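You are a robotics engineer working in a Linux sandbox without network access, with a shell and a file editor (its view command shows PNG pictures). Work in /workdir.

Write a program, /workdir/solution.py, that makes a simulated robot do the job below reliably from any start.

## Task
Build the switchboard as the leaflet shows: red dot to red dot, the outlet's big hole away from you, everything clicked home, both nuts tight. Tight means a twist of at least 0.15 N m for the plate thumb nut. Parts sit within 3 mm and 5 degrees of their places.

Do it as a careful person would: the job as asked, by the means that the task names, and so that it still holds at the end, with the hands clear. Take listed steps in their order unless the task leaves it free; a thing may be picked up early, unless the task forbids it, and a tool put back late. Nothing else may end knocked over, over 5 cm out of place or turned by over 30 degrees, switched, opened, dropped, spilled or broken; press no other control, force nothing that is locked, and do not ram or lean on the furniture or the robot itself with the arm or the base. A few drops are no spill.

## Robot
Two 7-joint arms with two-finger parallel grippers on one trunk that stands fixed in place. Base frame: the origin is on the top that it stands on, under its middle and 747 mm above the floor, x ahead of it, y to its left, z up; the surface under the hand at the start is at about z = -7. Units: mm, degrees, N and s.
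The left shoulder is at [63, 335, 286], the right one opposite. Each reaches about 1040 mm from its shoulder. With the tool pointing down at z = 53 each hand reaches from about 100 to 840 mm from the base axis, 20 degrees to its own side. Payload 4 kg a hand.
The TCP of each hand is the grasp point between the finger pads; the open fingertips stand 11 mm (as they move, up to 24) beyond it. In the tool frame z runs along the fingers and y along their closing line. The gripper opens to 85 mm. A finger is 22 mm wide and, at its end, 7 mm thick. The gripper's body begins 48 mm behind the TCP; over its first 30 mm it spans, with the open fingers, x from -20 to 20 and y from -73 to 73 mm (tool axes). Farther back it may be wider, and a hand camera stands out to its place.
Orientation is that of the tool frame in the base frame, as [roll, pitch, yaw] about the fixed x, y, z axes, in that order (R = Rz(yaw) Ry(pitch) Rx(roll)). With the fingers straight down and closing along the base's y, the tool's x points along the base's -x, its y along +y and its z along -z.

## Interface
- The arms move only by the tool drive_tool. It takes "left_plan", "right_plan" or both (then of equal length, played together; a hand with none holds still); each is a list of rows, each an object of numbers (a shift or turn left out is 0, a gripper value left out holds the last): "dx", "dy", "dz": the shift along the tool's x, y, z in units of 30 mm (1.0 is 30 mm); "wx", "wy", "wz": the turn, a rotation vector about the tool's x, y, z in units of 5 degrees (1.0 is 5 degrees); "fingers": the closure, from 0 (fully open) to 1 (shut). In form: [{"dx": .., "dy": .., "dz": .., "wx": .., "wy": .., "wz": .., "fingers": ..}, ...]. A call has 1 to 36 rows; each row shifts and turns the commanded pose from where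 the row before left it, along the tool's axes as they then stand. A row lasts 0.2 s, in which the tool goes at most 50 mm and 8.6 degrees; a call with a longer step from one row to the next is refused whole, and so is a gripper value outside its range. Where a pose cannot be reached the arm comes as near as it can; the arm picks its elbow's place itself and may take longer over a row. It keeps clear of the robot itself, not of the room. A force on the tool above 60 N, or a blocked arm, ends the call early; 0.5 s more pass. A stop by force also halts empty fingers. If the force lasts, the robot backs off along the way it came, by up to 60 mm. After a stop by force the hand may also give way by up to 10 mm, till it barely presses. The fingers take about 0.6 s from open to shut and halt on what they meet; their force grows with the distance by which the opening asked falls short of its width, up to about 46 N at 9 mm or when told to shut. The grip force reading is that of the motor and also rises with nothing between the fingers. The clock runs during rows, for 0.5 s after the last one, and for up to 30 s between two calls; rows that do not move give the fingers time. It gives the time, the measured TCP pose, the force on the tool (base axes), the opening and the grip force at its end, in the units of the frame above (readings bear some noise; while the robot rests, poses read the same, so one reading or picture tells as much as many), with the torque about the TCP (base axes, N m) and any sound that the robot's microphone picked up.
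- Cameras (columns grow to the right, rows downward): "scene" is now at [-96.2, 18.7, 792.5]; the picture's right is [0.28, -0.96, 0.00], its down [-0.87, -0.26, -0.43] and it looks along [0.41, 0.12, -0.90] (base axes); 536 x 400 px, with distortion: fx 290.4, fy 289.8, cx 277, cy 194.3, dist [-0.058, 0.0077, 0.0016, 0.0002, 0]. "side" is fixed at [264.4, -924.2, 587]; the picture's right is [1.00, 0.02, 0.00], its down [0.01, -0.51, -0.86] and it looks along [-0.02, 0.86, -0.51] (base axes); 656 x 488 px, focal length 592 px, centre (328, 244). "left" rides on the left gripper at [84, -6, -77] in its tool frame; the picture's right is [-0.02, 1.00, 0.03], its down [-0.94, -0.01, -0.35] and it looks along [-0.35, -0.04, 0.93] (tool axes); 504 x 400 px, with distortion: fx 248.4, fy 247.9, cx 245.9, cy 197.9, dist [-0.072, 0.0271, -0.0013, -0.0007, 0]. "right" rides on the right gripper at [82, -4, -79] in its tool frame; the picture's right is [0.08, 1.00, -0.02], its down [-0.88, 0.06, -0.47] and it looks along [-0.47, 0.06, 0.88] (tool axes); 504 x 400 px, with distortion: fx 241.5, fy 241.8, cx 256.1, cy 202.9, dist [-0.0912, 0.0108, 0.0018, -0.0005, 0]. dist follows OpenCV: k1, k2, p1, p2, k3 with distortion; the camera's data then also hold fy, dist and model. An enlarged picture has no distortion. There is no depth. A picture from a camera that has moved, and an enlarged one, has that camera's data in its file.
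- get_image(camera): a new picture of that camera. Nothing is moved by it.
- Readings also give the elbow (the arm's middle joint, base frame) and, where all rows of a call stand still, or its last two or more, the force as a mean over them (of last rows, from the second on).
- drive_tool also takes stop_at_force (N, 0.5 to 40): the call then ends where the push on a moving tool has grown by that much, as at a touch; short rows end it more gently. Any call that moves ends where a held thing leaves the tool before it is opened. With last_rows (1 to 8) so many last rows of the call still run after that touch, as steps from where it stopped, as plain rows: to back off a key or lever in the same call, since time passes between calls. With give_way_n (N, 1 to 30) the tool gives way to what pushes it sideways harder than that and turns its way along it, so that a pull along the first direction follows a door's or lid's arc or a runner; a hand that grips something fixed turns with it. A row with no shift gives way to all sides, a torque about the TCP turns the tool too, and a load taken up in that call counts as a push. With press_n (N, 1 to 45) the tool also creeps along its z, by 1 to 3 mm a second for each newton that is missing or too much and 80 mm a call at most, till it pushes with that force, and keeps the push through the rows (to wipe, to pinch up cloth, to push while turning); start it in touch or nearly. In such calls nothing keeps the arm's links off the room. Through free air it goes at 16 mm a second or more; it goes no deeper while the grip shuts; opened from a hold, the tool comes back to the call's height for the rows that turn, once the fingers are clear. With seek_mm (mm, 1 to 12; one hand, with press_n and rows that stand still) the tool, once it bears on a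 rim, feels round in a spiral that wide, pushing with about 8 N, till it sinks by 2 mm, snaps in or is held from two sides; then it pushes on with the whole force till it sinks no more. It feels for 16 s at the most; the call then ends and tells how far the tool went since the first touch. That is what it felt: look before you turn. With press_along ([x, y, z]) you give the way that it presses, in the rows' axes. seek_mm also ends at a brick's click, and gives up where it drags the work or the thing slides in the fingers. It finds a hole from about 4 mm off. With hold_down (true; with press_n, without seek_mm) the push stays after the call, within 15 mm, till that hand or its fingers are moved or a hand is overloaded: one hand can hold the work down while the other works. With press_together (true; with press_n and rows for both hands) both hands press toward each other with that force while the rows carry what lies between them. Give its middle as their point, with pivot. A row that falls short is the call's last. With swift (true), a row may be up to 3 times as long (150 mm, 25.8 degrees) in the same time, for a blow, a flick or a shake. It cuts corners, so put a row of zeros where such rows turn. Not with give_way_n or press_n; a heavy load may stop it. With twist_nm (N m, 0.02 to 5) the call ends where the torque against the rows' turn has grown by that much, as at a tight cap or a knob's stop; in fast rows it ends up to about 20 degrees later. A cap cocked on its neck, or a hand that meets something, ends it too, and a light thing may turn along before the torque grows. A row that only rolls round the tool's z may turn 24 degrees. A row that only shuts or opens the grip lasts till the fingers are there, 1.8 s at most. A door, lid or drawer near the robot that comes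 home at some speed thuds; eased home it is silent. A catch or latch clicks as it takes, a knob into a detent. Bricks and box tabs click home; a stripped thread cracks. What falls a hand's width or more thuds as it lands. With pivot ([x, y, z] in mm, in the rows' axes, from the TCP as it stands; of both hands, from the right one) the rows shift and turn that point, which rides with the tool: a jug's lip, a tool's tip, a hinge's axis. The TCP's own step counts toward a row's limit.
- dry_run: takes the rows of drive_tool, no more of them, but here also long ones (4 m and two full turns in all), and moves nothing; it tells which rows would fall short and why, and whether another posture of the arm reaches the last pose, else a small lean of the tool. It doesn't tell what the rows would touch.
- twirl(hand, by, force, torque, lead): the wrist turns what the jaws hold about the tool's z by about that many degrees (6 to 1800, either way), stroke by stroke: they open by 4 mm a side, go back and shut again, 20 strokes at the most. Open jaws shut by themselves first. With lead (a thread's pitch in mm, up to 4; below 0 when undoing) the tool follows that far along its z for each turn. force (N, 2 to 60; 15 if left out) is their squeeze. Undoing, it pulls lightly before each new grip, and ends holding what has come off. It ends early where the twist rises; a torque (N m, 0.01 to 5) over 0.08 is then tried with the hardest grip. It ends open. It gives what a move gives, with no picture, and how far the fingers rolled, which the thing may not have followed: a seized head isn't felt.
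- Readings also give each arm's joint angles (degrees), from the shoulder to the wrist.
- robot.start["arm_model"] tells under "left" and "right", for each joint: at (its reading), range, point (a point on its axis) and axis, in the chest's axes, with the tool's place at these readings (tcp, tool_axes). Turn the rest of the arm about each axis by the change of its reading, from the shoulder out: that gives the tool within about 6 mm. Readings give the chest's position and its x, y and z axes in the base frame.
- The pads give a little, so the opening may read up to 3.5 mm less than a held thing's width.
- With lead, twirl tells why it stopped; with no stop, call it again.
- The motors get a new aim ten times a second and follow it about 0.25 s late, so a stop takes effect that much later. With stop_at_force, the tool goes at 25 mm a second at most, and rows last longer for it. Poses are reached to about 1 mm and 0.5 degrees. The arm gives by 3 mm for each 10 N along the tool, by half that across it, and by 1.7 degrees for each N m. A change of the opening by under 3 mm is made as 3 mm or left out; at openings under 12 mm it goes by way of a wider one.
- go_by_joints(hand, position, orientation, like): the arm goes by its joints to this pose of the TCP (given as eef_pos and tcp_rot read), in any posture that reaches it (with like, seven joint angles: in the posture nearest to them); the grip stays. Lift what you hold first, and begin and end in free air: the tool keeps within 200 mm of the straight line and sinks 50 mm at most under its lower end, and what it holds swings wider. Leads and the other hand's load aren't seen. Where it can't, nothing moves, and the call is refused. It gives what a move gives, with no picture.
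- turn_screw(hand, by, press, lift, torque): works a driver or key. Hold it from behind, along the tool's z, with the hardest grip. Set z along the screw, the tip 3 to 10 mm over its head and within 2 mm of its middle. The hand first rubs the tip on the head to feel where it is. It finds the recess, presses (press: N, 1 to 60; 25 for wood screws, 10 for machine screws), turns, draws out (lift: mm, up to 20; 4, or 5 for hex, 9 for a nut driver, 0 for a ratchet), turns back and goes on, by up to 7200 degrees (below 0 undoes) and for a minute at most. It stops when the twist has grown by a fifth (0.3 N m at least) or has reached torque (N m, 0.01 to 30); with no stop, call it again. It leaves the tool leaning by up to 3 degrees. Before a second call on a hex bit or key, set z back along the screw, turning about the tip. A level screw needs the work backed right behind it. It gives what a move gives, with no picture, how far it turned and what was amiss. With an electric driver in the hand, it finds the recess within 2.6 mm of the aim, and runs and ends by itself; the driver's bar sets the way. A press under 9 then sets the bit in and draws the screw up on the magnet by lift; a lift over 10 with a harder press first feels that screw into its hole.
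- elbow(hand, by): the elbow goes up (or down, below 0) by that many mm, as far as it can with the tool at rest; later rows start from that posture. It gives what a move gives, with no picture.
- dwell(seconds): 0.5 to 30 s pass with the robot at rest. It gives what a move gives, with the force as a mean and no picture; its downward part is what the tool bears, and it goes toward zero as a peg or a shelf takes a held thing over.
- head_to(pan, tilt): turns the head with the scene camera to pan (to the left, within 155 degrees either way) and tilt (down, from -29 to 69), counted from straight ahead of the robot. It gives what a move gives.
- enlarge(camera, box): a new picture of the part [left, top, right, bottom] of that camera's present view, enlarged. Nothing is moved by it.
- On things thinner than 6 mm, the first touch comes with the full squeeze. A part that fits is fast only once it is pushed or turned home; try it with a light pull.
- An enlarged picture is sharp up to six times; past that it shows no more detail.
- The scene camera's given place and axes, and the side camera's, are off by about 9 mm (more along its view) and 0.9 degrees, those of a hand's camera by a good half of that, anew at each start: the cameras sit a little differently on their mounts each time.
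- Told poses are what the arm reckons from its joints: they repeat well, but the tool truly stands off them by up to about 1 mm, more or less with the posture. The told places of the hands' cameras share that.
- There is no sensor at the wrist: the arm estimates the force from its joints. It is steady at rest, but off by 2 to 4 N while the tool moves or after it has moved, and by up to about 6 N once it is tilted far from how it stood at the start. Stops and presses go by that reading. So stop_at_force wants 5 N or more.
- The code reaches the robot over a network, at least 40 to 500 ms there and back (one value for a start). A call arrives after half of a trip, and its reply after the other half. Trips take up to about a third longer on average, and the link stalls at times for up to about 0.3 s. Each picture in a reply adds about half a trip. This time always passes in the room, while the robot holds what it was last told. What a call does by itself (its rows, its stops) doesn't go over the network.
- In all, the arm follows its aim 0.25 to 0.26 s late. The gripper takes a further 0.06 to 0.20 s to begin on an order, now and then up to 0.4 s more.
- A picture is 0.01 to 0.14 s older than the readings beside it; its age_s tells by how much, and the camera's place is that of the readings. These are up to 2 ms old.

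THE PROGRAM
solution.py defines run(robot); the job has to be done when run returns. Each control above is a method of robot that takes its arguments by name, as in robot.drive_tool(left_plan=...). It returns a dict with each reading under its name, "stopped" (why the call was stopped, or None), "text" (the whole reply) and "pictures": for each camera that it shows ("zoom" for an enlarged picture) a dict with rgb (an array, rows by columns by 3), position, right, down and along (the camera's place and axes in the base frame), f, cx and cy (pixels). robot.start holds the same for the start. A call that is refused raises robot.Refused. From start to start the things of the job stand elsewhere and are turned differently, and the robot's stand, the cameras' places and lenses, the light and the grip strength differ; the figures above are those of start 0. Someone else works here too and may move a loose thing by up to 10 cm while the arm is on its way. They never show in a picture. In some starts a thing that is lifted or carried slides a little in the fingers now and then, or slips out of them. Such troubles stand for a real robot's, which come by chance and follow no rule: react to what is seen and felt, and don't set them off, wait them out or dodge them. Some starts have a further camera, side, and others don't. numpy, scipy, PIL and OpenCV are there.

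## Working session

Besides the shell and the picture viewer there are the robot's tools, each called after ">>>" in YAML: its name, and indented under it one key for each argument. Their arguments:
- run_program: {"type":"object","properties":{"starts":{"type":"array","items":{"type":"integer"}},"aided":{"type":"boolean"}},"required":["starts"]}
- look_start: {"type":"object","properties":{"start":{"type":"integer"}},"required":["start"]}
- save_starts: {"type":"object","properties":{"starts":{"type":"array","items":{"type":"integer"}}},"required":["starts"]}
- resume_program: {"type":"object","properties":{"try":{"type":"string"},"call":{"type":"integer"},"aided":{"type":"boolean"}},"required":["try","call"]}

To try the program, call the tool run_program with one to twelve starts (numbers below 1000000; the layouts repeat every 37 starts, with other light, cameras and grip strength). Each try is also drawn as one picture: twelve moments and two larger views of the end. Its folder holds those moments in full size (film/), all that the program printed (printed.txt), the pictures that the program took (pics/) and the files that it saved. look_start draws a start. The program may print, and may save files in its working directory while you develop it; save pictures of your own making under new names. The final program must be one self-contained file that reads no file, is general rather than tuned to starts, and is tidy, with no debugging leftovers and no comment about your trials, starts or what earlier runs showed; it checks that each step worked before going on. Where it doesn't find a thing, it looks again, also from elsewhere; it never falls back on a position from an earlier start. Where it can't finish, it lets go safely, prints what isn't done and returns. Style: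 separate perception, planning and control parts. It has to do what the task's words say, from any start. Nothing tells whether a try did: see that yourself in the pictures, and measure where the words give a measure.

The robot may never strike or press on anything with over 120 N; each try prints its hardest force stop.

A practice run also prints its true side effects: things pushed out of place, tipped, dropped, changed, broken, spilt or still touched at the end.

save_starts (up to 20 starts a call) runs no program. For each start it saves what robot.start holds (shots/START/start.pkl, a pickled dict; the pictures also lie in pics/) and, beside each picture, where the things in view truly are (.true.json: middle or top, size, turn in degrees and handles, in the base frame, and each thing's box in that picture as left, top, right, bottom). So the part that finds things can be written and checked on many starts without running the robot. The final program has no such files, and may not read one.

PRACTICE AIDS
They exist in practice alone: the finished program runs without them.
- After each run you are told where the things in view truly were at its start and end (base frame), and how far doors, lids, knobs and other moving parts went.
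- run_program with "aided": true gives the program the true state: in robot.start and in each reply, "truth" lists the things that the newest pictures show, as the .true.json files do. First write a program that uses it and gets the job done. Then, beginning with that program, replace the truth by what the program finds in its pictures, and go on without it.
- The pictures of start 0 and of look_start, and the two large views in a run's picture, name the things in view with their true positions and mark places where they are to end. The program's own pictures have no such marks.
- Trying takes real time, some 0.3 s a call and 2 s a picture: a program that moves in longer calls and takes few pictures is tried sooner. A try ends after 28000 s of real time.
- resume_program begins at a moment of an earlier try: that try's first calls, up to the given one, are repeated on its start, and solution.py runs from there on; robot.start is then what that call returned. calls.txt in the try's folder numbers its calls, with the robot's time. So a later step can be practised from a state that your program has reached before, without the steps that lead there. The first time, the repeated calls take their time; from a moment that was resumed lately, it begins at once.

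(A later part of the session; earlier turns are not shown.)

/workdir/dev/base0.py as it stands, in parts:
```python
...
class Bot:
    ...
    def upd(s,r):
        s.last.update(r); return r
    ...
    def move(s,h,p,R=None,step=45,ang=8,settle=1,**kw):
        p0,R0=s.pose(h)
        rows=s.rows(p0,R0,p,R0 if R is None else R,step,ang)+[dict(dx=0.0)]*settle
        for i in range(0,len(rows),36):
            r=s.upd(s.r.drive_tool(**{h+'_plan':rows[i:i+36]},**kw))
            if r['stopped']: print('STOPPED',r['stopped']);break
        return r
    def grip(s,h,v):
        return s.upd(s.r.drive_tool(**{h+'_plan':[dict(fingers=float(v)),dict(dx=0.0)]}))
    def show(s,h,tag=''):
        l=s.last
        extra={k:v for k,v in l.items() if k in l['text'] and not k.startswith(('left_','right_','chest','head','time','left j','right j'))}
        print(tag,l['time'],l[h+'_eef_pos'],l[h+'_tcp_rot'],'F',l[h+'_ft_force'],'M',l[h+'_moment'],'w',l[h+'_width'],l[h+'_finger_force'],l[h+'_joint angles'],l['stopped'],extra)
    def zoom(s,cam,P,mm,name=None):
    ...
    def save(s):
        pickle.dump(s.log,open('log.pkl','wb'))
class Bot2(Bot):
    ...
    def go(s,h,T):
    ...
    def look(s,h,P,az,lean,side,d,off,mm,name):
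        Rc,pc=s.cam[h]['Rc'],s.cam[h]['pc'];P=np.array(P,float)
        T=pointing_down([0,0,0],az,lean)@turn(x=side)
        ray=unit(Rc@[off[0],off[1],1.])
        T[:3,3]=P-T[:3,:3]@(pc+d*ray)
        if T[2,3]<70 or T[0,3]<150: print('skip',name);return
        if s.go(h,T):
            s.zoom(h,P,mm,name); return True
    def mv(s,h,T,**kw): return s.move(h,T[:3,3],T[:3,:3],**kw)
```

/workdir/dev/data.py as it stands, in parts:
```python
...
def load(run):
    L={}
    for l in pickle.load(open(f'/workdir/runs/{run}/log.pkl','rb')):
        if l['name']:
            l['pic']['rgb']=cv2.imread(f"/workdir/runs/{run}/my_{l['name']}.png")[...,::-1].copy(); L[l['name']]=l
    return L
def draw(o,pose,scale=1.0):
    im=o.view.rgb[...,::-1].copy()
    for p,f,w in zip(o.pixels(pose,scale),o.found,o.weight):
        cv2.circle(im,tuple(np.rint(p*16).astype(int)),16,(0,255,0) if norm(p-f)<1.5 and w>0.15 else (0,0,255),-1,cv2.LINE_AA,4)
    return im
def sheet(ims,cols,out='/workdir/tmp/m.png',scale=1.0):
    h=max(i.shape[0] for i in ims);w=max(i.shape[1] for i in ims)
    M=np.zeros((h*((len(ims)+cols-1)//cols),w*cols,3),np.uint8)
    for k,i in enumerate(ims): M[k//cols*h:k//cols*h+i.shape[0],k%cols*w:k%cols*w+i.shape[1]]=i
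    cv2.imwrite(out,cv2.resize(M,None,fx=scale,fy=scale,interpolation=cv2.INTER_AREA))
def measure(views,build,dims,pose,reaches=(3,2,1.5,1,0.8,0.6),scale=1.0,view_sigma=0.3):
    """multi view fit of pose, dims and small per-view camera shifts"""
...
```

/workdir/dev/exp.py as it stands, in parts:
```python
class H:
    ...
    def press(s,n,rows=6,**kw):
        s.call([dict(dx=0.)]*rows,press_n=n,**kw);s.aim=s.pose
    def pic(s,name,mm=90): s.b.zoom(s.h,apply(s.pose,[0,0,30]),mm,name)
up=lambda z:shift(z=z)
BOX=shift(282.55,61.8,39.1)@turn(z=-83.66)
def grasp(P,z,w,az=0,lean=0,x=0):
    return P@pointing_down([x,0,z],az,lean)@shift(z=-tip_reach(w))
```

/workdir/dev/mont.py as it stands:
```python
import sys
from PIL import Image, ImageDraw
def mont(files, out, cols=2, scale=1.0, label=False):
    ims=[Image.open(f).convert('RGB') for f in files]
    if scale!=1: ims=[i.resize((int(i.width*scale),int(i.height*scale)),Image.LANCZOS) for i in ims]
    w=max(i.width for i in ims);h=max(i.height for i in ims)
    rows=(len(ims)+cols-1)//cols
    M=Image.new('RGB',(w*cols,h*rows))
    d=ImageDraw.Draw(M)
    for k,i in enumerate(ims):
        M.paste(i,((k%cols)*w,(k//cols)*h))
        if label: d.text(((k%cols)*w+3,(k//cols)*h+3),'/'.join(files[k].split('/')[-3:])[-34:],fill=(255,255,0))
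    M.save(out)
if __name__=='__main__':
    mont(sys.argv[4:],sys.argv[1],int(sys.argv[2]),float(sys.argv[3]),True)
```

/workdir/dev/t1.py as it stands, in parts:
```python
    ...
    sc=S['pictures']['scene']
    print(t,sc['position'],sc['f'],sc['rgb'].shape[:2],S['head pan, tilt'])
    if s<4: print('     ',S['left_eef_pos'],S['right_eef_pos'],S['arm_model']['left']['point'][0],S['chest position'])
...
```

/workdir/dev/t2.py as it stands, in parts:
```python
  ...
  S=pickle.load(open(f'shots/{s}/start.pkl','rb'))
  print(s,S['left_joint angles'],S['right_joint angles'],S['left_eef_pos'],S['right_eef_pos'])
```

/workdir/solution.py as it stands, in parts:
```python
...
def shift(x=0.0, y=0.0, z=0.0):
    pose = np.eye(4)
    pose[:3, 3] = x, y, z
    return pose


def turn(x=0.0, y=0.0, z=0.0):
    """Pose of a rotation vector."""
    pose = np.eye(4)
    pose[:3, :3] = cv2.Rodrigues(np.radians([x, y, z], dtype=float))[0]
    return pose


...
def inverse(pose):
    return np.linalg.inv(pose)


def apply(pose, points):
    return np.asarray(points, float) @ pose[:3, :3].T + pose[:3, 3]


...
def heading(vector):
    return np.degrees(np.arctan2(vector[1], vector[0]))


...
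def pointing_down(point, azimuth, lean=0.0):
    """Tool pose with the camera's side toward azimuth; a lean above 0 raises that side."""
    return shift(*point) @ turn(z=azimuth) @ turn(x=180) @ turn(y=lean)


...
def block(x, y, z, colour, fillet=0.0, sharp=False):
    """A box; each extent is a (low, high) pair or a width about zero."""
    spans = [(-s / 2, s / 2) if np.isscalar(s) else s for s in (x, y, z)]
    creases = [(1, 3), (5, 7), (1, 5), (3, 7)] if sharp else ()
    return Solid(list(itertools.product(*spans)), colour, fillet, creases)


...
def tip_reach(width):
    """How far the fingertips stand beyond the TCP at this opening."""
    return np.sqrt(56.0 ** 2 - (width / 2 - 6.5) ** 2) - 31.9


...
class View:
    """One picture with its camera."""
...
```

>>> resume_program:
  try: "007_start0"
  call: 79

```text
start 0: the program ran to its end; ended at 391 s after 96 calls; force stops 0; side effects: sb plate is still touched; picture: runs/010_start0/film.png
truly, at the start (base frame, mm): module grid middle [398.0, 291.0, 7.0], turned -84.0 degrees; face plate middle [507.0, -232.0, 3.0], turned -86.0 degrees; fuse module middle [347.0, -274.0, 5.0], turned -163.0 degrees; indicator module middle [8.0, 158.0, 5.0], turned 34.0 degrees; outlet module middle [194.0, 594.0, 8.0], turned 123.0 degrees; switch module middle [258.0, 395.0, 5.0], turned 170.0 degrees; switch module middle [295.0, 465.0, 5.0], turned 169.0 degrees; switch module middle [164.0, 242.0, 5.0], turned -48.0 degrees; switch module middle [121.0, 524.0, 5.0], turned 70.0 degrees; switch module middle [418.0, -401.0, 5.0], turned 13.0 degrees; bell push module middle [345.0, -388.0, 5.0], turned 84.0 degrees; fan regulator module middle [280.0, -197.0, 14.0], turned 50.0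 degrees; fuse carrier middle [194.0, -285.0, 0.0], turned 66.0 degrees; regulator cap middle [269.0, -283.0, 1.0], turned 23.0 degrees; plate thumb nut middle [211.0, 310.0, 1.0], turned 32.0 degrees; plate thumb nut middle [125.0, -137.0, 1.0], turned -67.0 degrees
truly, at the end (base frame, mm): module grid middle [282.0, 61.0, 44.0], turned -84.0 degrees; face plate middle [283.0, 63.0, 73.0], turned -84.0 degrees; fuse module middle [267.0, 191.0, 50.0], turned -83.0 degrees; indicator module middle [8.0, 158.0, 5.0], turned 34.0 degrees; outlet module middle [194.0, 594.0, 8.0], turned 123.0 degrees; switch module middle [258.0, 395.0, 5.0], turned 170.0 degrees; switch module middle [295.0, 465.0, 5.0], turned 169.0 degrees; switch module middle [164.0, 242.0, 5.0], turned -48.0 degrees; switch module middle [121.0, 524.0, 5.0], turned 70.0 degrees; switch module middle [427.0, -415.0, 5.0], turned 20.0 degrees; bell push module middle [291.0, -22.0, 49.0], turned -84.0 degrees; fan regulator module middle [295.0, -57.0, 52.0], turned 96.0 degrees; fuse carrier middle [194.0, -285.0, 0.0], turned 66.0 degrees; regulator cap middle [269.0, -283.0, 1.0], turned 23.0 degrees; plate thumb nut middle [211.0, 310.0, 1.0], turned 32.0 degrees; plate thumb nut middle [125.0, -137.0, 1.0], turned -67.0 degrees
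```

```bash
cd /workdir && cat runs/010_start0/out.txt | cut -c1-330; python3 dev/mont.py tmp/m.png 4 0.75 runs/010_start0/my_{bell[567],sw[567],plate*}.png
```

```text
fuse gripped 170.4 [ 358.3 -269.8   20.6] err [-0.5 -0.   0.3] [ 0.   0.  -0.1] F [-0.1, 0.4, 2.4] Mz -0.03 w 40.3 45.7 []
set 186.5 [ 324.6 -575.9   22.8] err [ 0.2 -0.6 -0.5] [-0.  -0.   0.1] F [-0.5, 1.6, 0.0] Mz -0.2 w 40.3 46.3 ["stopped in row 7 (right hand): the force on the tool changed by as much as was asked; the commanded pose now lies on the row's line, as far along as t"]
blocked 210.5 [268.5 191.5  83.4] err [ 0.4  0.1 10.9] [-0.1  0.1 -0.2] F [-0.3, -0.9, 0.5] Mz 0.08 w 40.3 45.5 ["stopped in row 8 (right hand): the force on the tool changed by as much as was asked; the commanded pose now lies on the row's line, as far along as t"]
seek 215.4 [268.6 193.2  72.2] err [ 0.5  1.8 -0.3] [-0.3 -0.1 -0.1] F [-1.0, -0.8, 0.1] Mz -0.02 w 40.3 45.7 ['the right tool went since the first touch: [0.0, 1.1, -11.0]', 'heard: snap', 'stopped in row 3 (right hand): it sank and bears again, or is held from two sides; the commanded pose is now the measured one']
bell gripped 232.1 [ 343.4 -400.9   20.8] err [-0.2  0.2  0.5] [ 0.2 -0.   0.1] F [-0.9, 1.8, -0.4] Mz 0.02 w 40.3 45.5 []
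via [ 353. -479.  129.]
set 249.3 [ 324.1 -575.5   23.5] err [-0.3 -0.2  0.2] [0.1 0.1 0.2] F [-1.3, 1.4, 0.2] Mz -0.23 w 40.3 45.2 ["stopped in row 7 (right hand): the force on the tool changed by as much as was asked; the commanded pose now lies on the row's line, as far along as t"]
blocked 271.7 [292.7 -20.9  84.6] err [ 1.  -0.2 12.1] [-0.1 -0.  -0. ] F [-1.9, -1.4, 0.3] Mz 0.02 w 40.3 45.8 ["stopped in row 7 (right hand): the force on the tool changed by as much as was asked; the commanded pose now lies on the row's line, as far along as t"]
seek 282.4 [290.5 -21.1  71.5] err [-1.2 -0.4 -1. ] [-0.5 -0.9 -0. ] F [-2.3, 1.0, -0.1] Mz 0.01 w 40.3 45.8 ['the right tool went since the first touch: [-2.3, -0.2, -12.5]', 'heard: snap', 'stopped in row 3 (right hand): it sank and bears again, or is held from two sides; the commanded pose is now the measured one']
sw gripped 300.2 [ 407.2 -404.3   41.9] err [ 1.9 -0.7 21.6] [0.1 0.3 0. ] F [-3.5, 2.4, 5.0] Mz -0.12 w 0.0 37.2 []
via [ 600. -487.  188.]
set 318.1 [ 324.2 -575.2   20.9] err [-0.2  0.1 -2.4] [ 0.2 -0.1 -0.1] F [-1.3, 0.1, -0.1] Mz -0.06 w 0.0 36.4 []
blocked 342.4 [287.    0.9  71. ] err [-2.1 -2.  -1.5] [-0.2  0.1 -0.1] F [-0.7, 1.4, -0.2] Mz 0.1 w 0.0 36.9 []
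seek 359.7 [289.5   0.2  71.3] err [ 0.4 -2.7 -1.2] [ 1.1 -0.4  0.5] F [-3.3, 12.3, 2.9] Mz -0.03 w 0.0 35.9 ['the right tool went since the first touch: [2.3, -1.2, 0.2]']
press 362.4 [289.4   0.4  70.8] err [ 0.3 -2.5 -1.7] [ 0.8 -0.8  0.4] F [-9.1, 5.0, 43.6] Mz -0.1 w 0.0 35.8 []
at plate 376.5 [ 509.8 -231.9   18.2] err [-0.5 -0.3 -0.5] [-0.2 -0.2 -0.1] F [-1.9, -1.6, 0.4] Mz -0.02 w 78.0 0.1 []
plate gripped 379.0 [ 510.  -231.8   18.7] err [-0.3 -0.2 -0. ] [-0.2 -0.  -0.1] F [-1.6, -1.5, -0.7] Mz -0.02 w 60.3 45.5 []
lifted 382.1 [ 510.  -231.7  108.7] err [-0.3 -0.1 -0. ] [-0.2 -0.  -0. ] F [-1.4, 1.2, -1.9] Mz -0.15 w 60.3 45.6 []
above 389.8 [282.9  62.   88.8] err [ 0.3  0.2 20.8] [-0.   0.1  0.1] F [-0.4, -0.4, -0.6] Mz -0.11 w 60.3 45.5 []
```

View /workdir/tmp/m.png

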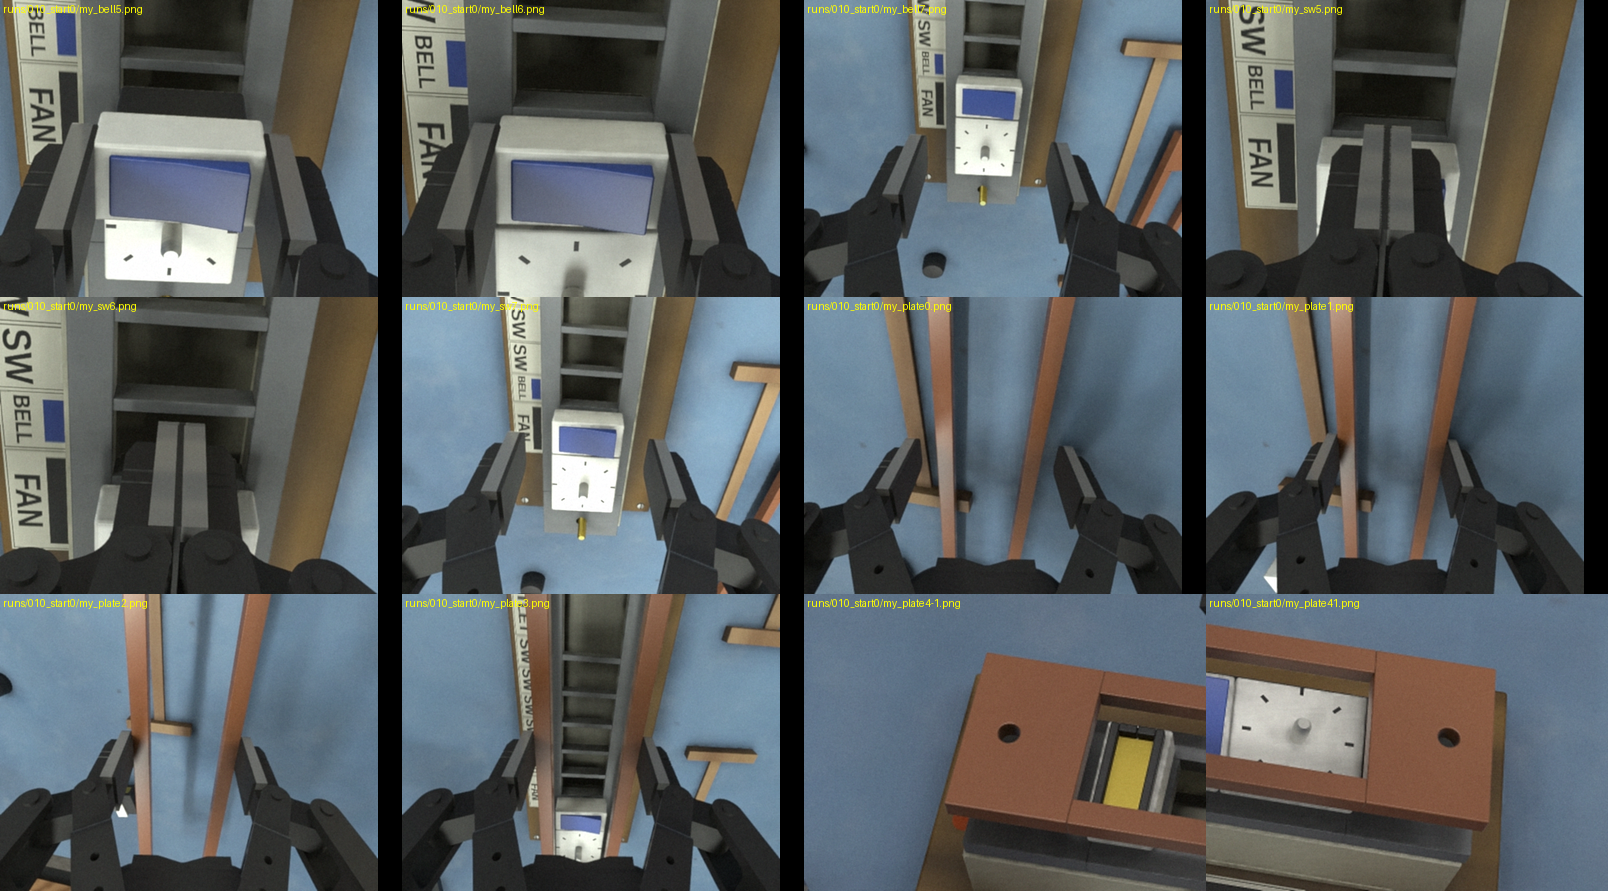

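```bash
cd /workdir && tail -1 runs/010_start0/calls.txt
cat src/[a-z]_*.py dev/base0.py dev/exp.py - > solution.py <<'EOF'
def run(robot):
    sys.stdout=open('out.txt','w',buffering=1);np.set_printoptions(suppress=True)
    b=Bot2(robot);L=H(b,'left');R=H(b,'right')
    T2=grasp(BOX@shift(z=8),2,60,180);R.aim=up(21)@T2
    def ends(n):
        for e in(-1,1): b.zoom('side',apply(BOX,[e*169,0,20]),140,f'{n}{e}')
    for k,(dx,dy,yaw) in enumerate(((0,0,0),(0,0,0.3),(0,0,0.7),(1.5,0,0),(0,1.5,0),(0,0,0))):
        E=shift(dx,dy,0)@T2@turn(z=yaw)
        R.mv(up(21)@E,step=3);R.mv(up(-2)@E,step=1,stop_at_force=5);R.show(f'plate {dx} {dy} {yaw}',T2);print(b.last['right_moment'])
        if k==2: ends('y');R.pic('y',200)
        if k<5: R.mv(up(21)@E,step=2,stop_at_force=12);R.show(' up',T2)
    for f in (10,25,45): R.press(f);R.show(f'press {f}',T2)
    R.grip(78);R.mv(up(70)@T2);R.pic('plate',250);ends('z')
    # cap
    C=shift(268.7,-282.8,-7.3)@turn(z=90)
    T=grasp(C,3,27);R.mv(up(130)@T);R.grip(45);R.mv(T,step=20);R.pic('cap0');R.grip(0);R.show('cap gripped');R.pic('cap1')
    T2=grasp(BOX@shift(5*23.71,0,22.1),3,27,180);R.mv(up(130)@T,up(50)@T2,step=30);R.mv(up(16)@T2,step=4);R.pic('cap2');R.mv(up(-2)@T2,step=1,stop_at_force=5);R.show('cap down',T2)
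    b.zoom('side',T2[:3,3],120,'cap3')
    for f in (10,20,30,45):
        R.press(f);R.show(f'press {f}',T2)
        if 'heard' in b.last['text']: break
    R.mv(up(3)@R.aim,step=1,stop_at_force=5);R.show('pull',T2);R.press(10)
    R.grip(45);R.mv(up(60)@T2);b.zoom('side',T2[:3,3],120,'cap4')
    # nut
    C=shift(125,-137,-7.3)@turn(z=-100)
    L.go(pointing_down([211.5,310,150],0,-25));L.pic('nut0',120)
    R.go(pointing_down([230,-260,130],65,-20));R.pic('car0',200)
    for k,(az,lean) in enumerate(((65,-20),(20,-30),(-20,-30),(-115,40),(160,40))): b.look('right',[193,-285,0],az,lean,0,190,(0,-0.2),60,f'car{k+1}')
    b.save()
EOF
```

```text
175 390.9 s enlarge
```

>>> resume_program:
  try: "010_start0"
  call: 175

```text
start 0: the program ran to its end; ended at 504 s after 62 calls; force stops 0; side effects: none; picture: runs/011_start0/film.png
truly, at the start (base frame, mm): module grid middle [398.0, 291.0, 7.0], turned -84.0 degrees; face plate middle [507.0, -232.0, 3.0], turned -86.0 degrees; fuse module middle [347.0, -274.0, 5.0], turned -163.0 degrees; indicator module middle [8.0, 158.0, 5.0], turned 34.0 degrees; outlet module middle [194.0, 594.0, 8.0], turned 123.0 degrees; switch module middle [258.0, 395.0, 5.0], turned 170.0 degrees; switch module middle [295.0, 465.0, 5.0], turned 169.0 degrees; switch module middle [164.0, 242.0, 5.0], turned -48.0 degrees; switch module middle [121.0, 524.0, 5.0], turned 70.0 degrees; switch module middle [418.0, -401.0, 5.0], turned 13.0 degrees; bell push module middle [345.0, -388.0, 5.0], turned 84.0 degrees; fan regulator module middle [280.0, -197.0, 14.0], turned 50.0 degrees; fuse carrier middle [194.0, -285.0, 0.0], turned 66.0 degrees; regulator cap middle [269.0, -283.0, 1.0], turned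 23.0 degrees; plate thumb nut middle [211.0, 310.0, 1.0], turned 32.0 degrees; plate thumb nut middle [125.0, -137.0, 1.0], turned -67.0 degrees
truly, at the end (base frame, mm): module grid middle [282.0, 63.0, 44.0], turned -84.0 degrees; face plate middle [282.0, 63.0, 52.0], turned -84.0 degrees; fuse module middle [268.0, 192.0, 50.0], turned -84.0 degrees; indicator module middle [8.0, 158.0, 5.0], turned 34.0 degrees; outlet module middle [194.0, 594.0, 8.0], turned 123.0 degrees; switch module middle [258.0, 395.0, 5.0], turned 170.0 degrees; switch module middle [295.0, 465.0, 5.0], turned 169.0 degrees; switch module middle [164.0, 242.0, 5.0], turned -48.0 degrees; switch module middle [121.0, 524.0, 5.0], turned 70.0 degrees; switch module middle [428.0, -415.0, 5.0], turned 20.0 degrees; bell push module middle [318.0, -386.0, 11.0], turned -100.0 degrees; fan regulator module middle [295.0, -55.0, 52.0], turned 96.0 degrees; fuse carrier middle [194.0, -285.0, 0.0], turned 66.0 degrees; regulator cap middle [269.0, -283.0, 1.0], turned 23.0 degrees; plate thumb nut middle [211.0, 310.0, 1.0], turned 32.0 degrees; plate thumb nut middle [125.0, -137.0, 1.0], turned -67.0 degrees
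```

```bash
cd /workdir && cat runs/011_start0/out.txt | cut -c1-200; python3 dev/mont.py tmp/m.png 5 0.6 runs/011_start0/my_*.png
```

```text
plate 0 0 0 403.8 [282.8  61.9  81.6] err [ 0.2  0.1 13.6] [-0.   0.3 -0.2] F [-0.5, 1.3, 1.4] Mz -0.09 w 60.3 45.9 ["stopped in row 10 (right hand): the force on the tool changed by as much as was as
[-0.24, -0.17, -0.09]
 up 405.6 [282.6  61.5  89.4] err [ 0.1 -0.3 21.4] [ 0.2  0.3 -0.2] F [-1.9, 0.2, -2.0] Mz -0.08 w 60.3 45.6 []
plate 0 0 0.3 409.5 [282.6  62.   81.8] err [ 0.1  0.2 13.8] [-0.   0.3 -0.2] F [-2.1, -0.3, -0.2] Mz 0.0 w 60.3 45.8 ["stopped in row 11 (right hand): the force on the tool changed by as much as was 
[-0.24, -0.22, 0.0]
 up 411.2 [282.6  61.9  89.2] err [ 0.1  0.1 21.2] [ 0.2  0.3 -0.2] F [0.4, 1.4, -2.5] Mz 0.03 w 60.3 44.9 []
plate 0 0 0.7 415.2 [283.   62.2  81.9] err [ 0.4  0.4 13.9] [ 0.2  0.3 -0.6] F [-0.1, -0.4, 0.1] Mz -0.06 w 60.3 45.9 ["stopped in row 11 (right hand): the force on the tool changed by as much as was
[0.11, 0.06, -0.06]
 up 418.2 [283.1  62.   89.7] err [ 0.6  0.2 21.7] [ 0.2  0.3 -0.7] F [0.1, -0.6, -1.2] Mz -0.04 w 60.3 45.5 []
plate 1.5 0 0 422.1 [284.3  62.3  81.9] err [ 1.8  0.5 13.9] [ 0.2  0.3 -0.2] F [-1.1, 0.2, 0.4] Mz 0.04 w 60.3 45.7 ["stopped in row 11 (right hand): the force on the tool changed by as much as was a
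[0.12, 0.03, 0.04]
 up 423.9 [284.3  62.   89.2] err [ 1.8  0.2 21.2] [ 0.2  0.3 -0.2] F [-0.7, 0.9, -1.0] Mz -0.13 w 60.3 45.5 []
plate 0 1.5 0 427.6 [282.9  63.5  82.2] err [ 0.3  1.7 14.2] [ 0.2  0.3 -0.2] F [-1.5, 0.6, 1.9] Mz 0.05 w 60.3 46.1 ["stopped in row 10 (right hand): the force on the tool changed by as much as was a
[-0.01, -0.19, 0.05]
 up 429.3 [282.8  63.   89.1] err [ 0.2  1.2 21.1] [ 0.2  0.3 -0.2] F [-1.4, 1.2, -0.3] Mz -0.06 w 60.3 46.0 []
plate 0 0 0 436.0 [282.8  62.   67.4] err [ 0.2  0.2 -0.6] [-0.   0.3 -0.2] F [-3.5, 0.2, 0.9] Mz 0.15 w 60.3 45.5 ["stopped in row 24 (right hand): the force on the tool changed by as much as was ask
[-0.08, -0.37, 0.15]
press 10 437.9 [283.2  62.3  67.3] err [ 0.6  0.5 -0.7] [ 0.2  0.1 -0.2] F [-3.6, -2.8, 6.9] Mz -0.05 w 60.3 45.4 []
press 25 439.8 [283.2  62.3  67.1] err [ 0.6  0.5 -0.9] [ 0.3  0.1 -0.2] F [-4.5, -5.9, 23.0] Mz 0.02 w 60.3 45.8 []
press 45 441.8 [282.6  64.3  55.6] err [  0.1   2.5 -12.4] [ 0.3  0.4 -0.1] F [-6.7, -8.2, 39.6] Mz -0.19 w 60.3 45.6 []
cap gripped 458.5 [ 270.3 -284.3   66.3] err [ 1.6 -1.5 46.9] [-0.4 -0.   0.1] F [-1.7, 0.2, -0.4] Mz 0.01 w 0.0 35.2 []
cap down 470.1 [298.  -57.5 131. ] err [ 2.4 -1.5 43.1] [-0.4  0.3  0.1] F [-1.1, 2.5, -0.1] Mz 0.02 w 0.0 35.4 []
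press 10 472.4 [298.  -57.6 110.1] err [ 2.4 -1.6 22.2] [-0.4  0.4  0.1] F [-2.6, 1.3, 1.0] Mz 0.03 w 0.0 36.0 []
press 20 474.4 [298.  -57.2  95.8] err [ 2.4 -1.2  7.9] [-0.4  0.3  0.1] F [-1.8, -4.2, 19.7] Mz 0.11 w 0.0 36.1 []
press 30 476.3 [298.  -57.1  95.7] err [ 2.4 -1.1  7.8] [-0.4  0.3  0.1] F [-2.6, -6.2, 29.8] Mz 0.11 w 0.0 35.5 []
press 45 478.2 [298.  -57.1  95.6] err [ 2.4 -1.1  7.7] [-0.4  0.2  0.1] F [-3.7, -9.3, 45.2] Mz 0.11 w 0.0 35.4 []
pull 479.3 [298.2 -57.3  95.9] err [ 2.6 -1.3  8. ] [-0.4  0.4 -0. ] F [-0.8, 0.2, 4.7] Mz -0.04 w 0.0 35.2 ["stopped in row 2 (right hand): the force on the tool changed by as much as was asked; the 
skip car4
skip car5
```

View /workdir/tmp/m.png

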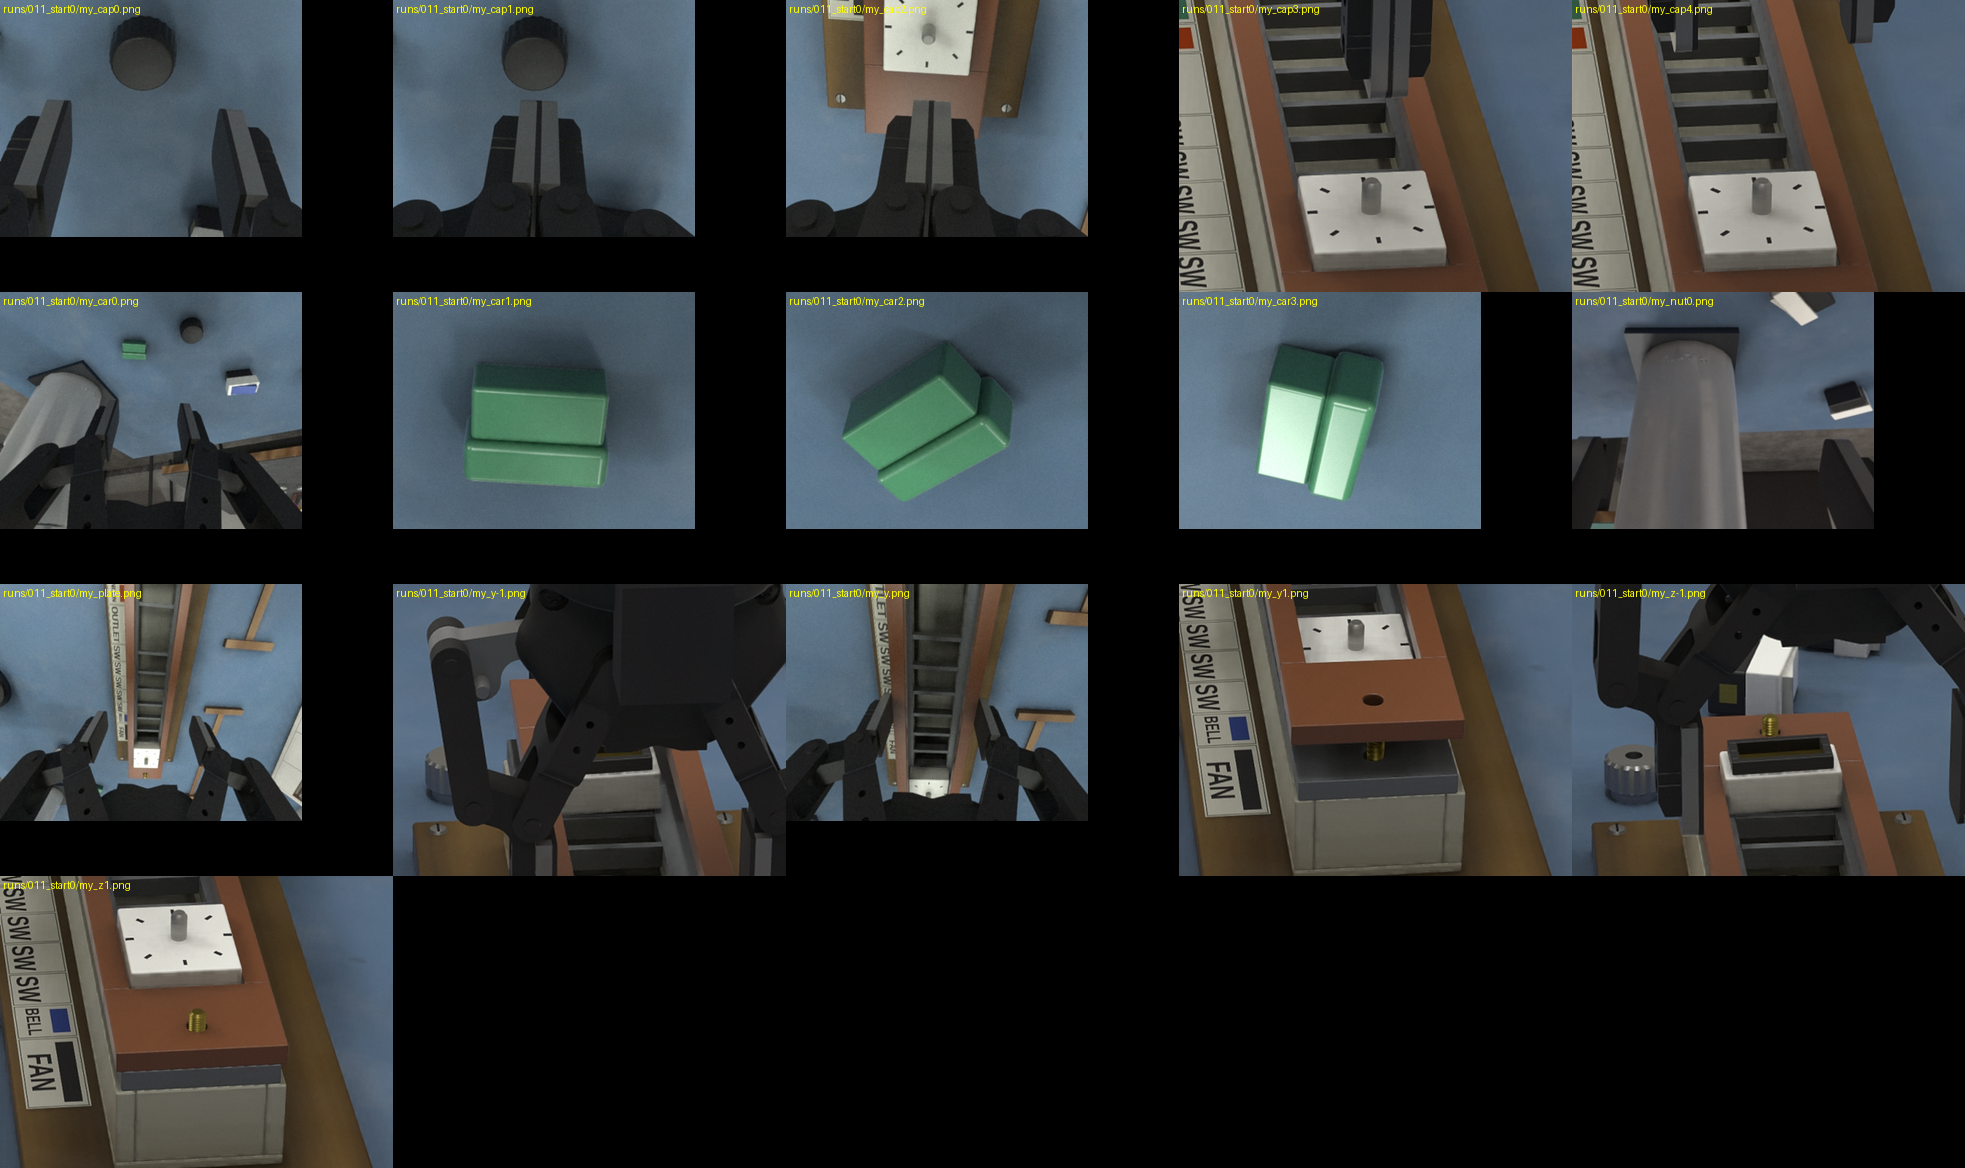

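```bash
cd /workdir && tail -1 runs/011_start0/calls.txt
cat > dev/t10.py <<'EOF'
from data import *
C=pickle.load(open('tmp/cal.pkl','rb'));L=load('006_start0');L2=load('011_start0');ims=[]
def V(pre,L=L,s=0): return [View(l['pic'],C[s,l['cam']]) for n,l in L.items() if n.startswith(pre)]
def car(hw,hl,hh,bw,bl,bh): return [block(hw,hl,(0,hh),'green',1.2),block(bw,bl,(-bh,0),'green',0.6)]
v=V('p_car')+V('car',L2)[1:]
P,d,O,sh=measure(v,car,dict(hw=15,hl=31,hh=8,bw=12,bl=28,bh=14),shift(192.8,-285.8,0.1)@turn(z=66)@turn(y=-82)@shift(z=2),view_sigma=0.1)
print(P[:3,3],P[:3,2],d,len(v));sheet([draw(o,P) for o in O],4,scale=0.7)
EOF
export OMP_NUM_THREADS=1 OPENBLAS_NUM_THREADS=1; python3 dev/t10.py
cat src/[a-z]_*.py dev/base0.py dev/exp.py - > solution.py <<'EOF'
def run(robot):
    sys.stdout=open('out.txt','w',buffering=1);np.set_printoptions(suppress=True)
    b=Bot2(robot);L=H(b,'left');R=H(b,'right')
    R.go(pointing_down([300,-600,250],65));R=L
    C=shift(268.7,-282.8,-7.3)@turn(z=-60)
    T=grasp(C,3,27);R.go(pointing_down([400,100,200],-60));R.go(up(130)@T);R.grip(45);R.mv(T,step=20);R.pic('cap0');R.grip(0);R.show('cap gripped');R.pic('cap1')
    T2=grasp(shift(-0.3,0.8,0)@BOX@shift(5*23.71,0,22.1),3,27,0);R.mv(up(130)@T,up(50)@T2,step=30);R.mv(up(16)@T2,step=4);R.pic('cap2')
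    for off in ((2.5,0),(1.2,0),(0,0)):
        E=shift(*off,0)@T2;R.mv(up(16)@E,step=3);R.mv(up(-2)@E,step=1,stop_at_force=5);R.show(f'cap down {off}',T2)
        if off[0]: R.mv(up(16)@E,step=3)
    b.zoom('scene',T2[:3,3],120,'cap3')
    for f in (10,20,30,45):
        R.press(f);R.show(f'press {f}',T2)
        if 'heard' in b.last['text']: break
    R.mv(up(3)@R.aim,step=1,stop_at_force=5);R.show('pull',T2);R.press(10)
    R.grip(45);R.mv(up(60)@T2);b.zoom('scene',T2[:3,3],120,'cap4')
    # nut
    C=shift(125,-137,-7.3)@turn(z=-60)
    T=grasp(C,4,21.7);R.go(up(130)@T);R.grip(40);R.mv(T,step=20);R.pic('nut0');R.grip(0);R.show('nut gripped');R.pic('nut1')
    T2=grasp(BOX@shift(169.4,0,16),4,21.7,30);R.mv(up(130)@T,up(50)@T2,step=30);R.mv(up(14)@T2,step=4);R.pic('nut2')
    for off in ((2.5,0),(1.2,0),(0,0)):
        E=shift(*off,0)@T2;R.mv(up(14)@E,step=3);R.mv(up(-2)@E,step=1,stop_at_force=5);R.show(f'nut down {off}',T2)
        if off[0]: R.mv(up(14)@E,step=3)
    b.zoom('scene',T2[:3,3],120,'nut3')
    for k in range(8):
        b.upd(robot.twirl(hand='left',by=360,force=20,torque=0.25,lead=1.0));R.show('twirl',T2);print(b.last['text'][b.last['text'].index('head pan'):],b.last['left_joint angles'])
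        b.zoom('side',apply(BOX,[169.4,0,24]),100,f'nut4{k}')
        if b.last['stopped']: break
    b.save()
EOF
```

```text
237 504.0 s enlarge
[ 192.96 -286.07   -0.45] [-0.4  -0.91  0.14] {'hw': 15.28, 'hl': 30.55, 'hh': 9.57, 'bw': 11.97, 'bl': 28.23, 'bh': 12.14} 7
```

>>> resume_program:
  try: "011_start0"
  call: 237

```text
start 0: the program ran to its end; ended at 603 s after 52 calls; force stops 0; side effects: none; picture: runs/012_start0/film.png
truly, at the start (base frame, mm): module grid middle [398.0, 291.0, 7.0], turned -84.0 degrees; face plate middle [507.0, -232.0, 3.0], turned -86.0 degrees; fuse module middle [347.0, -274.0, 5.0], turned -163.0 degrees; indicator module middle [8.0, 158.0, 5.0], turned 34.0 degrees; outlet module middle [194.0, 594.0, 8.0], turned 123.0 degrees; switch module middle [258.0, 395.0, 5.0], turned 170.0 degrees; switch module middle [295.0, 465.0, 5.0], turned 169.0 degrees; switch module middle [164.0, 242.0, 5.0], turned -48.0 degrees; switch module middle [121.0, 524.0, 5.0], turned 70.0 degrees; switch module middle [418.0, -401.0, 5.0], turned 13.0 degrees; bell push module middle [345.0, -388.0, 5.0], turned 84.0 degrees; fan regulator module middle [280.0, -197.0, 14.0], turned 50.0 degrees; fuse carrier middle [194.0, -285.0, 0.0], turned 66.0 degrees; regulator cap middle [269.0, -283.0, 1.0], turned 23.0 degrees; plate thumb nut middle [211.0, 310.0, 1.0], turned 32.0 degrees; plate thumb nut middle [125.0, -137.0, 1.0], turned -67.0 degrees
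truly, at the end (base frame, mm): module grid middle [283.0, 62.0, 44.0], turned -84.0 degrees; face plate middle [283.0, 62.0, 52.0], turned -84.0 degrees; fuse module middle [268.0, 192.0, 50.0], turned -83.0 degrees; indicator module middle [8.0, 158.0, 5.0], turned 34.0 degrees; outlet module middle [194.0, 594.0, 8.0], turned 123.0 degrees; switch module middle [258.0, 395.0, 5.0], turned 170.0 degrees; switch module middle [295.0, 465.0, 5.0], turned 169.0 degrees; switch module middle [164.0, 242.0, 5.0], turned -48.0 degrees; switch module middle [121.0, 524.0, 5.0], turned 70.0 degrees; switch module middle [428.0, -415.0, 5.0], turned 20.0 degrees; bell push module middle [318.0, -386.0, 11.0], turned -100.0 degrees; fan regulator module middle [296.0, -56.0, 52.0], turned 96.0 degrees; fuse carrier middle [194.0, -285.0, 0.0], turned 66.0 degrees; regulator cap middle [296.0, -56.0, 70.0], turned -2.0 degrees; plate thumb nut middle [211.0, 310.0, 1.0], turned 32.0 degrees; plate thumb nut middle [125.0, -137.0, 1.0], turned -95.0 degrees
```

```bash
cd /workdir && cat runs/012_start0/out.txt | cut -c1-420; python3 dev/mont.py tmp/m2.png 5 0.6 runs/012_start0/my_*.png
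```

```text
cap gripped 524.2 [ 268.3 -282.8   19.5] err [-0.4  0.   0.1] [ 0.  -0.1 -0.1] F [0.3, 2.3, 0.2] Mz -0.14 w 26.7 46.2 []
cap down (2.5, 0) 535.0 [297.9 -55.1  99. ] err [ 2.6  0.1 11.1] [ 0.1 -0.2  0.2] F [0.9, 2.1, -0.6] Mz 0.12 w 26.7 45.8 ["stopped in row 9 (left hand): the force on the tool changed by as much as was asked; the commanded pose now lies on the row's line, as far along as th"]
cap down (1.2, 0) 541.6 [296.5 -55.4  89.6] err [ 1.2 -0.2  1.7] [ 0.  -0.2  0.2] F [1.1, 2.1, 0.0] Mz 0.25 w 26.7 45.7 ["stopped in row 17 (left hand): the force on the tool changed by as much as was asked; the commanded pose now lies on the row's line, as far along as t"]
cap down (0, 0) 548.9 [295.7 -55.7  89.6] err [ 0.4 -0.5  1.7] [ 0.  -0.2  0.2] F [0.0, 2.2, -0.2] Mz 0.06 w 26.7 45.5 ["stopped in row 18 (left hand): the force on the tool changed by as much as was asked; the commanded pose now lies on the row's line, as far along as t"]
press 10 551.2 [295.9 -55.8  89.5] err [ 0.6 -0.6  1.6] [ 0.  -0.2  0.2] F [-1.6, 4.9, 9.9] Mz 0.06 w 26.7 45.8 []
press 20 553.1 [296.  -55.8  89.3] err [ 0.7 -0.6  1.4] [ 0.  -0.3  0.2] F [-2.8, 7.8, 19.9] Mz 0.06 w 26.7 45.6 []
press 30 555.0 [296.  -55.7  87.4] err [ 0.7 -0.5 -0.5] [-0.2 -0.3  0.3] F [-4.4, 8.8, 29.2] Mz 0.12 w 26.7 45.6 ['heard: snap']
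pull 556.1 [295.6 -55.5  87.2] err [ 0.3 -0.3 -0.7] [-0.2 -0.3  0.3] F [-0.5, 2.6, 0.2] Mz 0.11 w 26.7 46.0 ["stopped in row 2 (left hand): the force on the tool changed by as much as was asked; the commanded pose now lies on the row's line, as far along as th"]
nut gripped 570.2 [ 124.5 -136.8   20.6] err [-0.5  0.2 -0. ] [ 0.3 -0.1 -0.2] F [0.8, 1.9, 1.2] Mz 0.05 w 22.0 46.5 []
nut down (2.5, 0) 585.6 [ 260.3 -129.6  155.2] err [-41.  -23.   72.2] [ 0.3 -0.1 -6.5] F [0.8, 0.8, -0.6] Mz 0.01 w 0.0 32.7 []
nut down (1.2, 0) 592.9 [ 258.8 -129.3  154.9] err [-42.5 -22.7  71.9] [ 0.3 -0.1 -6.5] F [0.4, 1.7, -0.3] Mz -0.06 w 0.0 33.3 []
nut down (0, 0) 600.3 [ 258.8 -129.4  155.5] err [-42.5 -22.8  72.5] [ 0.3 -0.1 -6.5] F [0.3, 2.4, 0.5] Mz 0.15 w 0.0 32.9 []
twirl 602.9 [ 258.8 -129.4  155.7] err [-42.5 -22.8  72.7] [ 0.3 -0.1 -6.5] F [0.3, 2.4, 0.4] Mz 0.11 w 0.0 33.3 ['fingers rolled: 0.0', 'strokes: 0', 'stopped: the jaws are shut, and hold nothing']
head pan, tilt: [16.4, 64.7]
fingers rolled: 0.0
strokes: 0
stopped: the jaws are shut, and hold nothing [65.0, 34.3, -2.6, 88.3, 1.9, 57.7, -7.9]
```

View /workdir/tmp/m2.png

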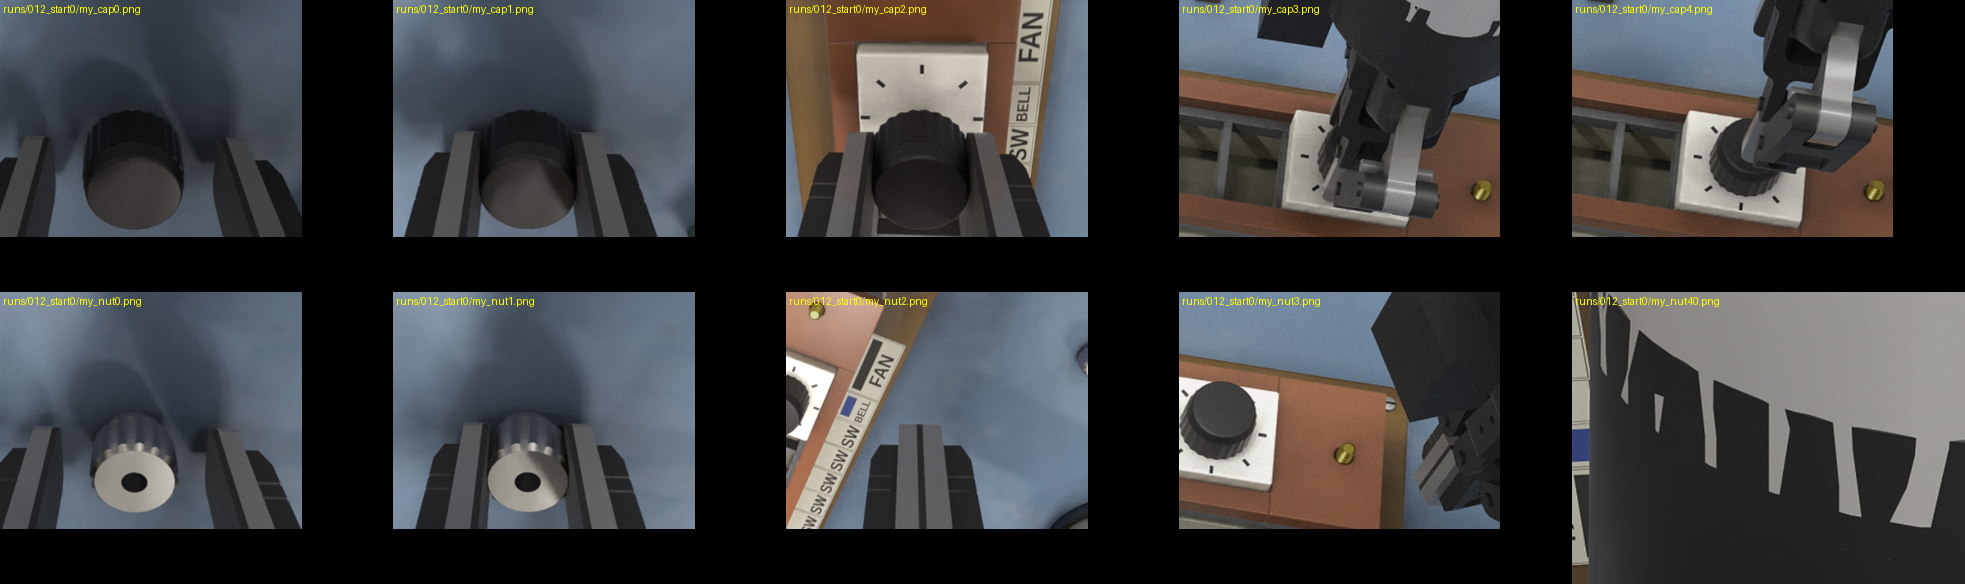

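```bash
cd /workdir && tail -1 runs/012_start0/calls.txt
sed -i "s/            if r\['stopped'\]:\$/            if r['stopped']:\n                if 'as much as was asked' not in r['stopped']: print('STOP',r['stopped']);s.show('stop');s.aim=s.pose;return r/" dev/exp.py
cat src/[a-z]_*.py dev/base0.py dev/exp.py - > solution.py <<'EOF'
def run(robot):
    sys.stdout=open('out.txt','w',buffering=1);np.set_printoptions(suppress=True)
    b=Bot2(robot);L=H(b,'left');R=L
    C=shift(125,-137,-7.3)@turn(z=-60)
    T=grasp(C,4,21.7);R.go(up(130)@T);R.grip(40);R.mv(T,step=20);R.pic('nut0');R.grip(0);R.show('nut gripped');R.pic('nut1')
    T2=grasp(BOX@shift(169.4,0,16),4,21.7,30);R.mv(up(130)@T,up(50)@T2,step=30);R.mv(up(14)@T2,step=4);R.pic('nut2')
    for off in ((2.5,0),(1.2,0),(0,0)):
        E=shift(*off,0)@T2;R.mv(up(14)@E,step=3);R.mv(up(-2)@E,step=1,stop_at_force=5);R.show(f'nut down {off}',T2)
        if off[0]: R.mv(up(14)@E,step=3,stop_at_force=10);R.show(' up',T2)
    b.zoom('scene',T2[:3,3],120,'nut3')
    for k in range(8):
        b.upd(robot.twirl(hand='left',by=360,force=20,torque=0.25,lead=1.0));R.show('twirl',T2);print(b.last['left_joint angles'])
        b.zoom('scene',apply(BOX,[169.4,0,24]),100,f'nut4{k}')
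        if b.last['stopped']: break
    R.aim=R.pose;R.pic('nut5');R.grip(40);R.mv(up(80)@R.aim);R.pic('nut6')
    M=shift(192.96,-286.07,-0.45)@turn(z=heading([-.4,-.91]))@turn(y=82)
    T=pointing_down(apply(M,[0,0,2])*[1,1,0]+[0,0,-5],heading([-.4,-.91]))@shift(z=-tip_reach(30));R.go(up(120)@T);R.grip(45);R.mv(T,step=20);R.grip(0);R.show('car gripped');R.pic('car0')
    E=shift(500,100,0)@turn(z=-90)@shift(-193,286,0);R.mv(up(130)@T,up(130)@E@T,up(5)@E@T,step=30);R.mv(up(-2)@E@T,step=1,stop_at_force=5);R.grip(45);R.mv(up(80)@E@T);M=E@M
    T=pointing_down(apply(M,[0,0,3])*[1,1,0]+[0,0,-0.5],heading(M[:3,2]),-28)@shift(z=-tip_reach(30));R.go(up(100)@T);R.mv(T,step=10,stop_at_force=8);R.grip(0);R.show('car gripped');R.pic('car1')
    inh=inverse(T)@M;U=shift(500,100,-7.3+12.1);T2=U@inverse(inh);U=U@turn(z=-90-heading(T2[:3,2]));T2=U@inverse(inh)
    R.mv(up(100)@T,step=20);R.go(up(100)@T2);R.mv(up(8)@T2,step=20);R.mv(up(-3)@T2,step=1,stop_at_force=5);R.show('set',T2);R.grip(45);R.mv(up(100)@T2,step=10)
    T=grasp(U,3,30)
    if T[1,0]>0: T=grasp(U,3,30,180)
    R.go(up(100)@T);R.mv(T,step=20);R.pic('car2');R.grip(0);R.show('car top');R.pic('car3')
    T2=grasp(BOX@shift(-5.5*23.71,0,22.1+12.1),3,30);R.mv(up(130)@T,up(50)@T2,step=30)
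    for off in ((2.5,0),(1.2,0),(0,1.2),(0,-1.2),(0,0)):
        E=shift(*off,0)@T2;R.mv(up(10)@E,step=3);R.mv(up(-8)@E,step=1,stop_at_force=5);R.show(f'car down {off}',T2)
        if any(off): R.mv(up(10)@E,step=3,stop_at_force=10)
    R.pic('car4')
    for f in (10,20,30,45):
        R.press(f);R.show(f'press {f}',T2)
        if 'heard' in b.last['text']: break
    R.grip(45);R.mv(up(60)@T2);R.pic('car5')
    b.save()
EOF
```

```text
289 603.1 s enlarge
```

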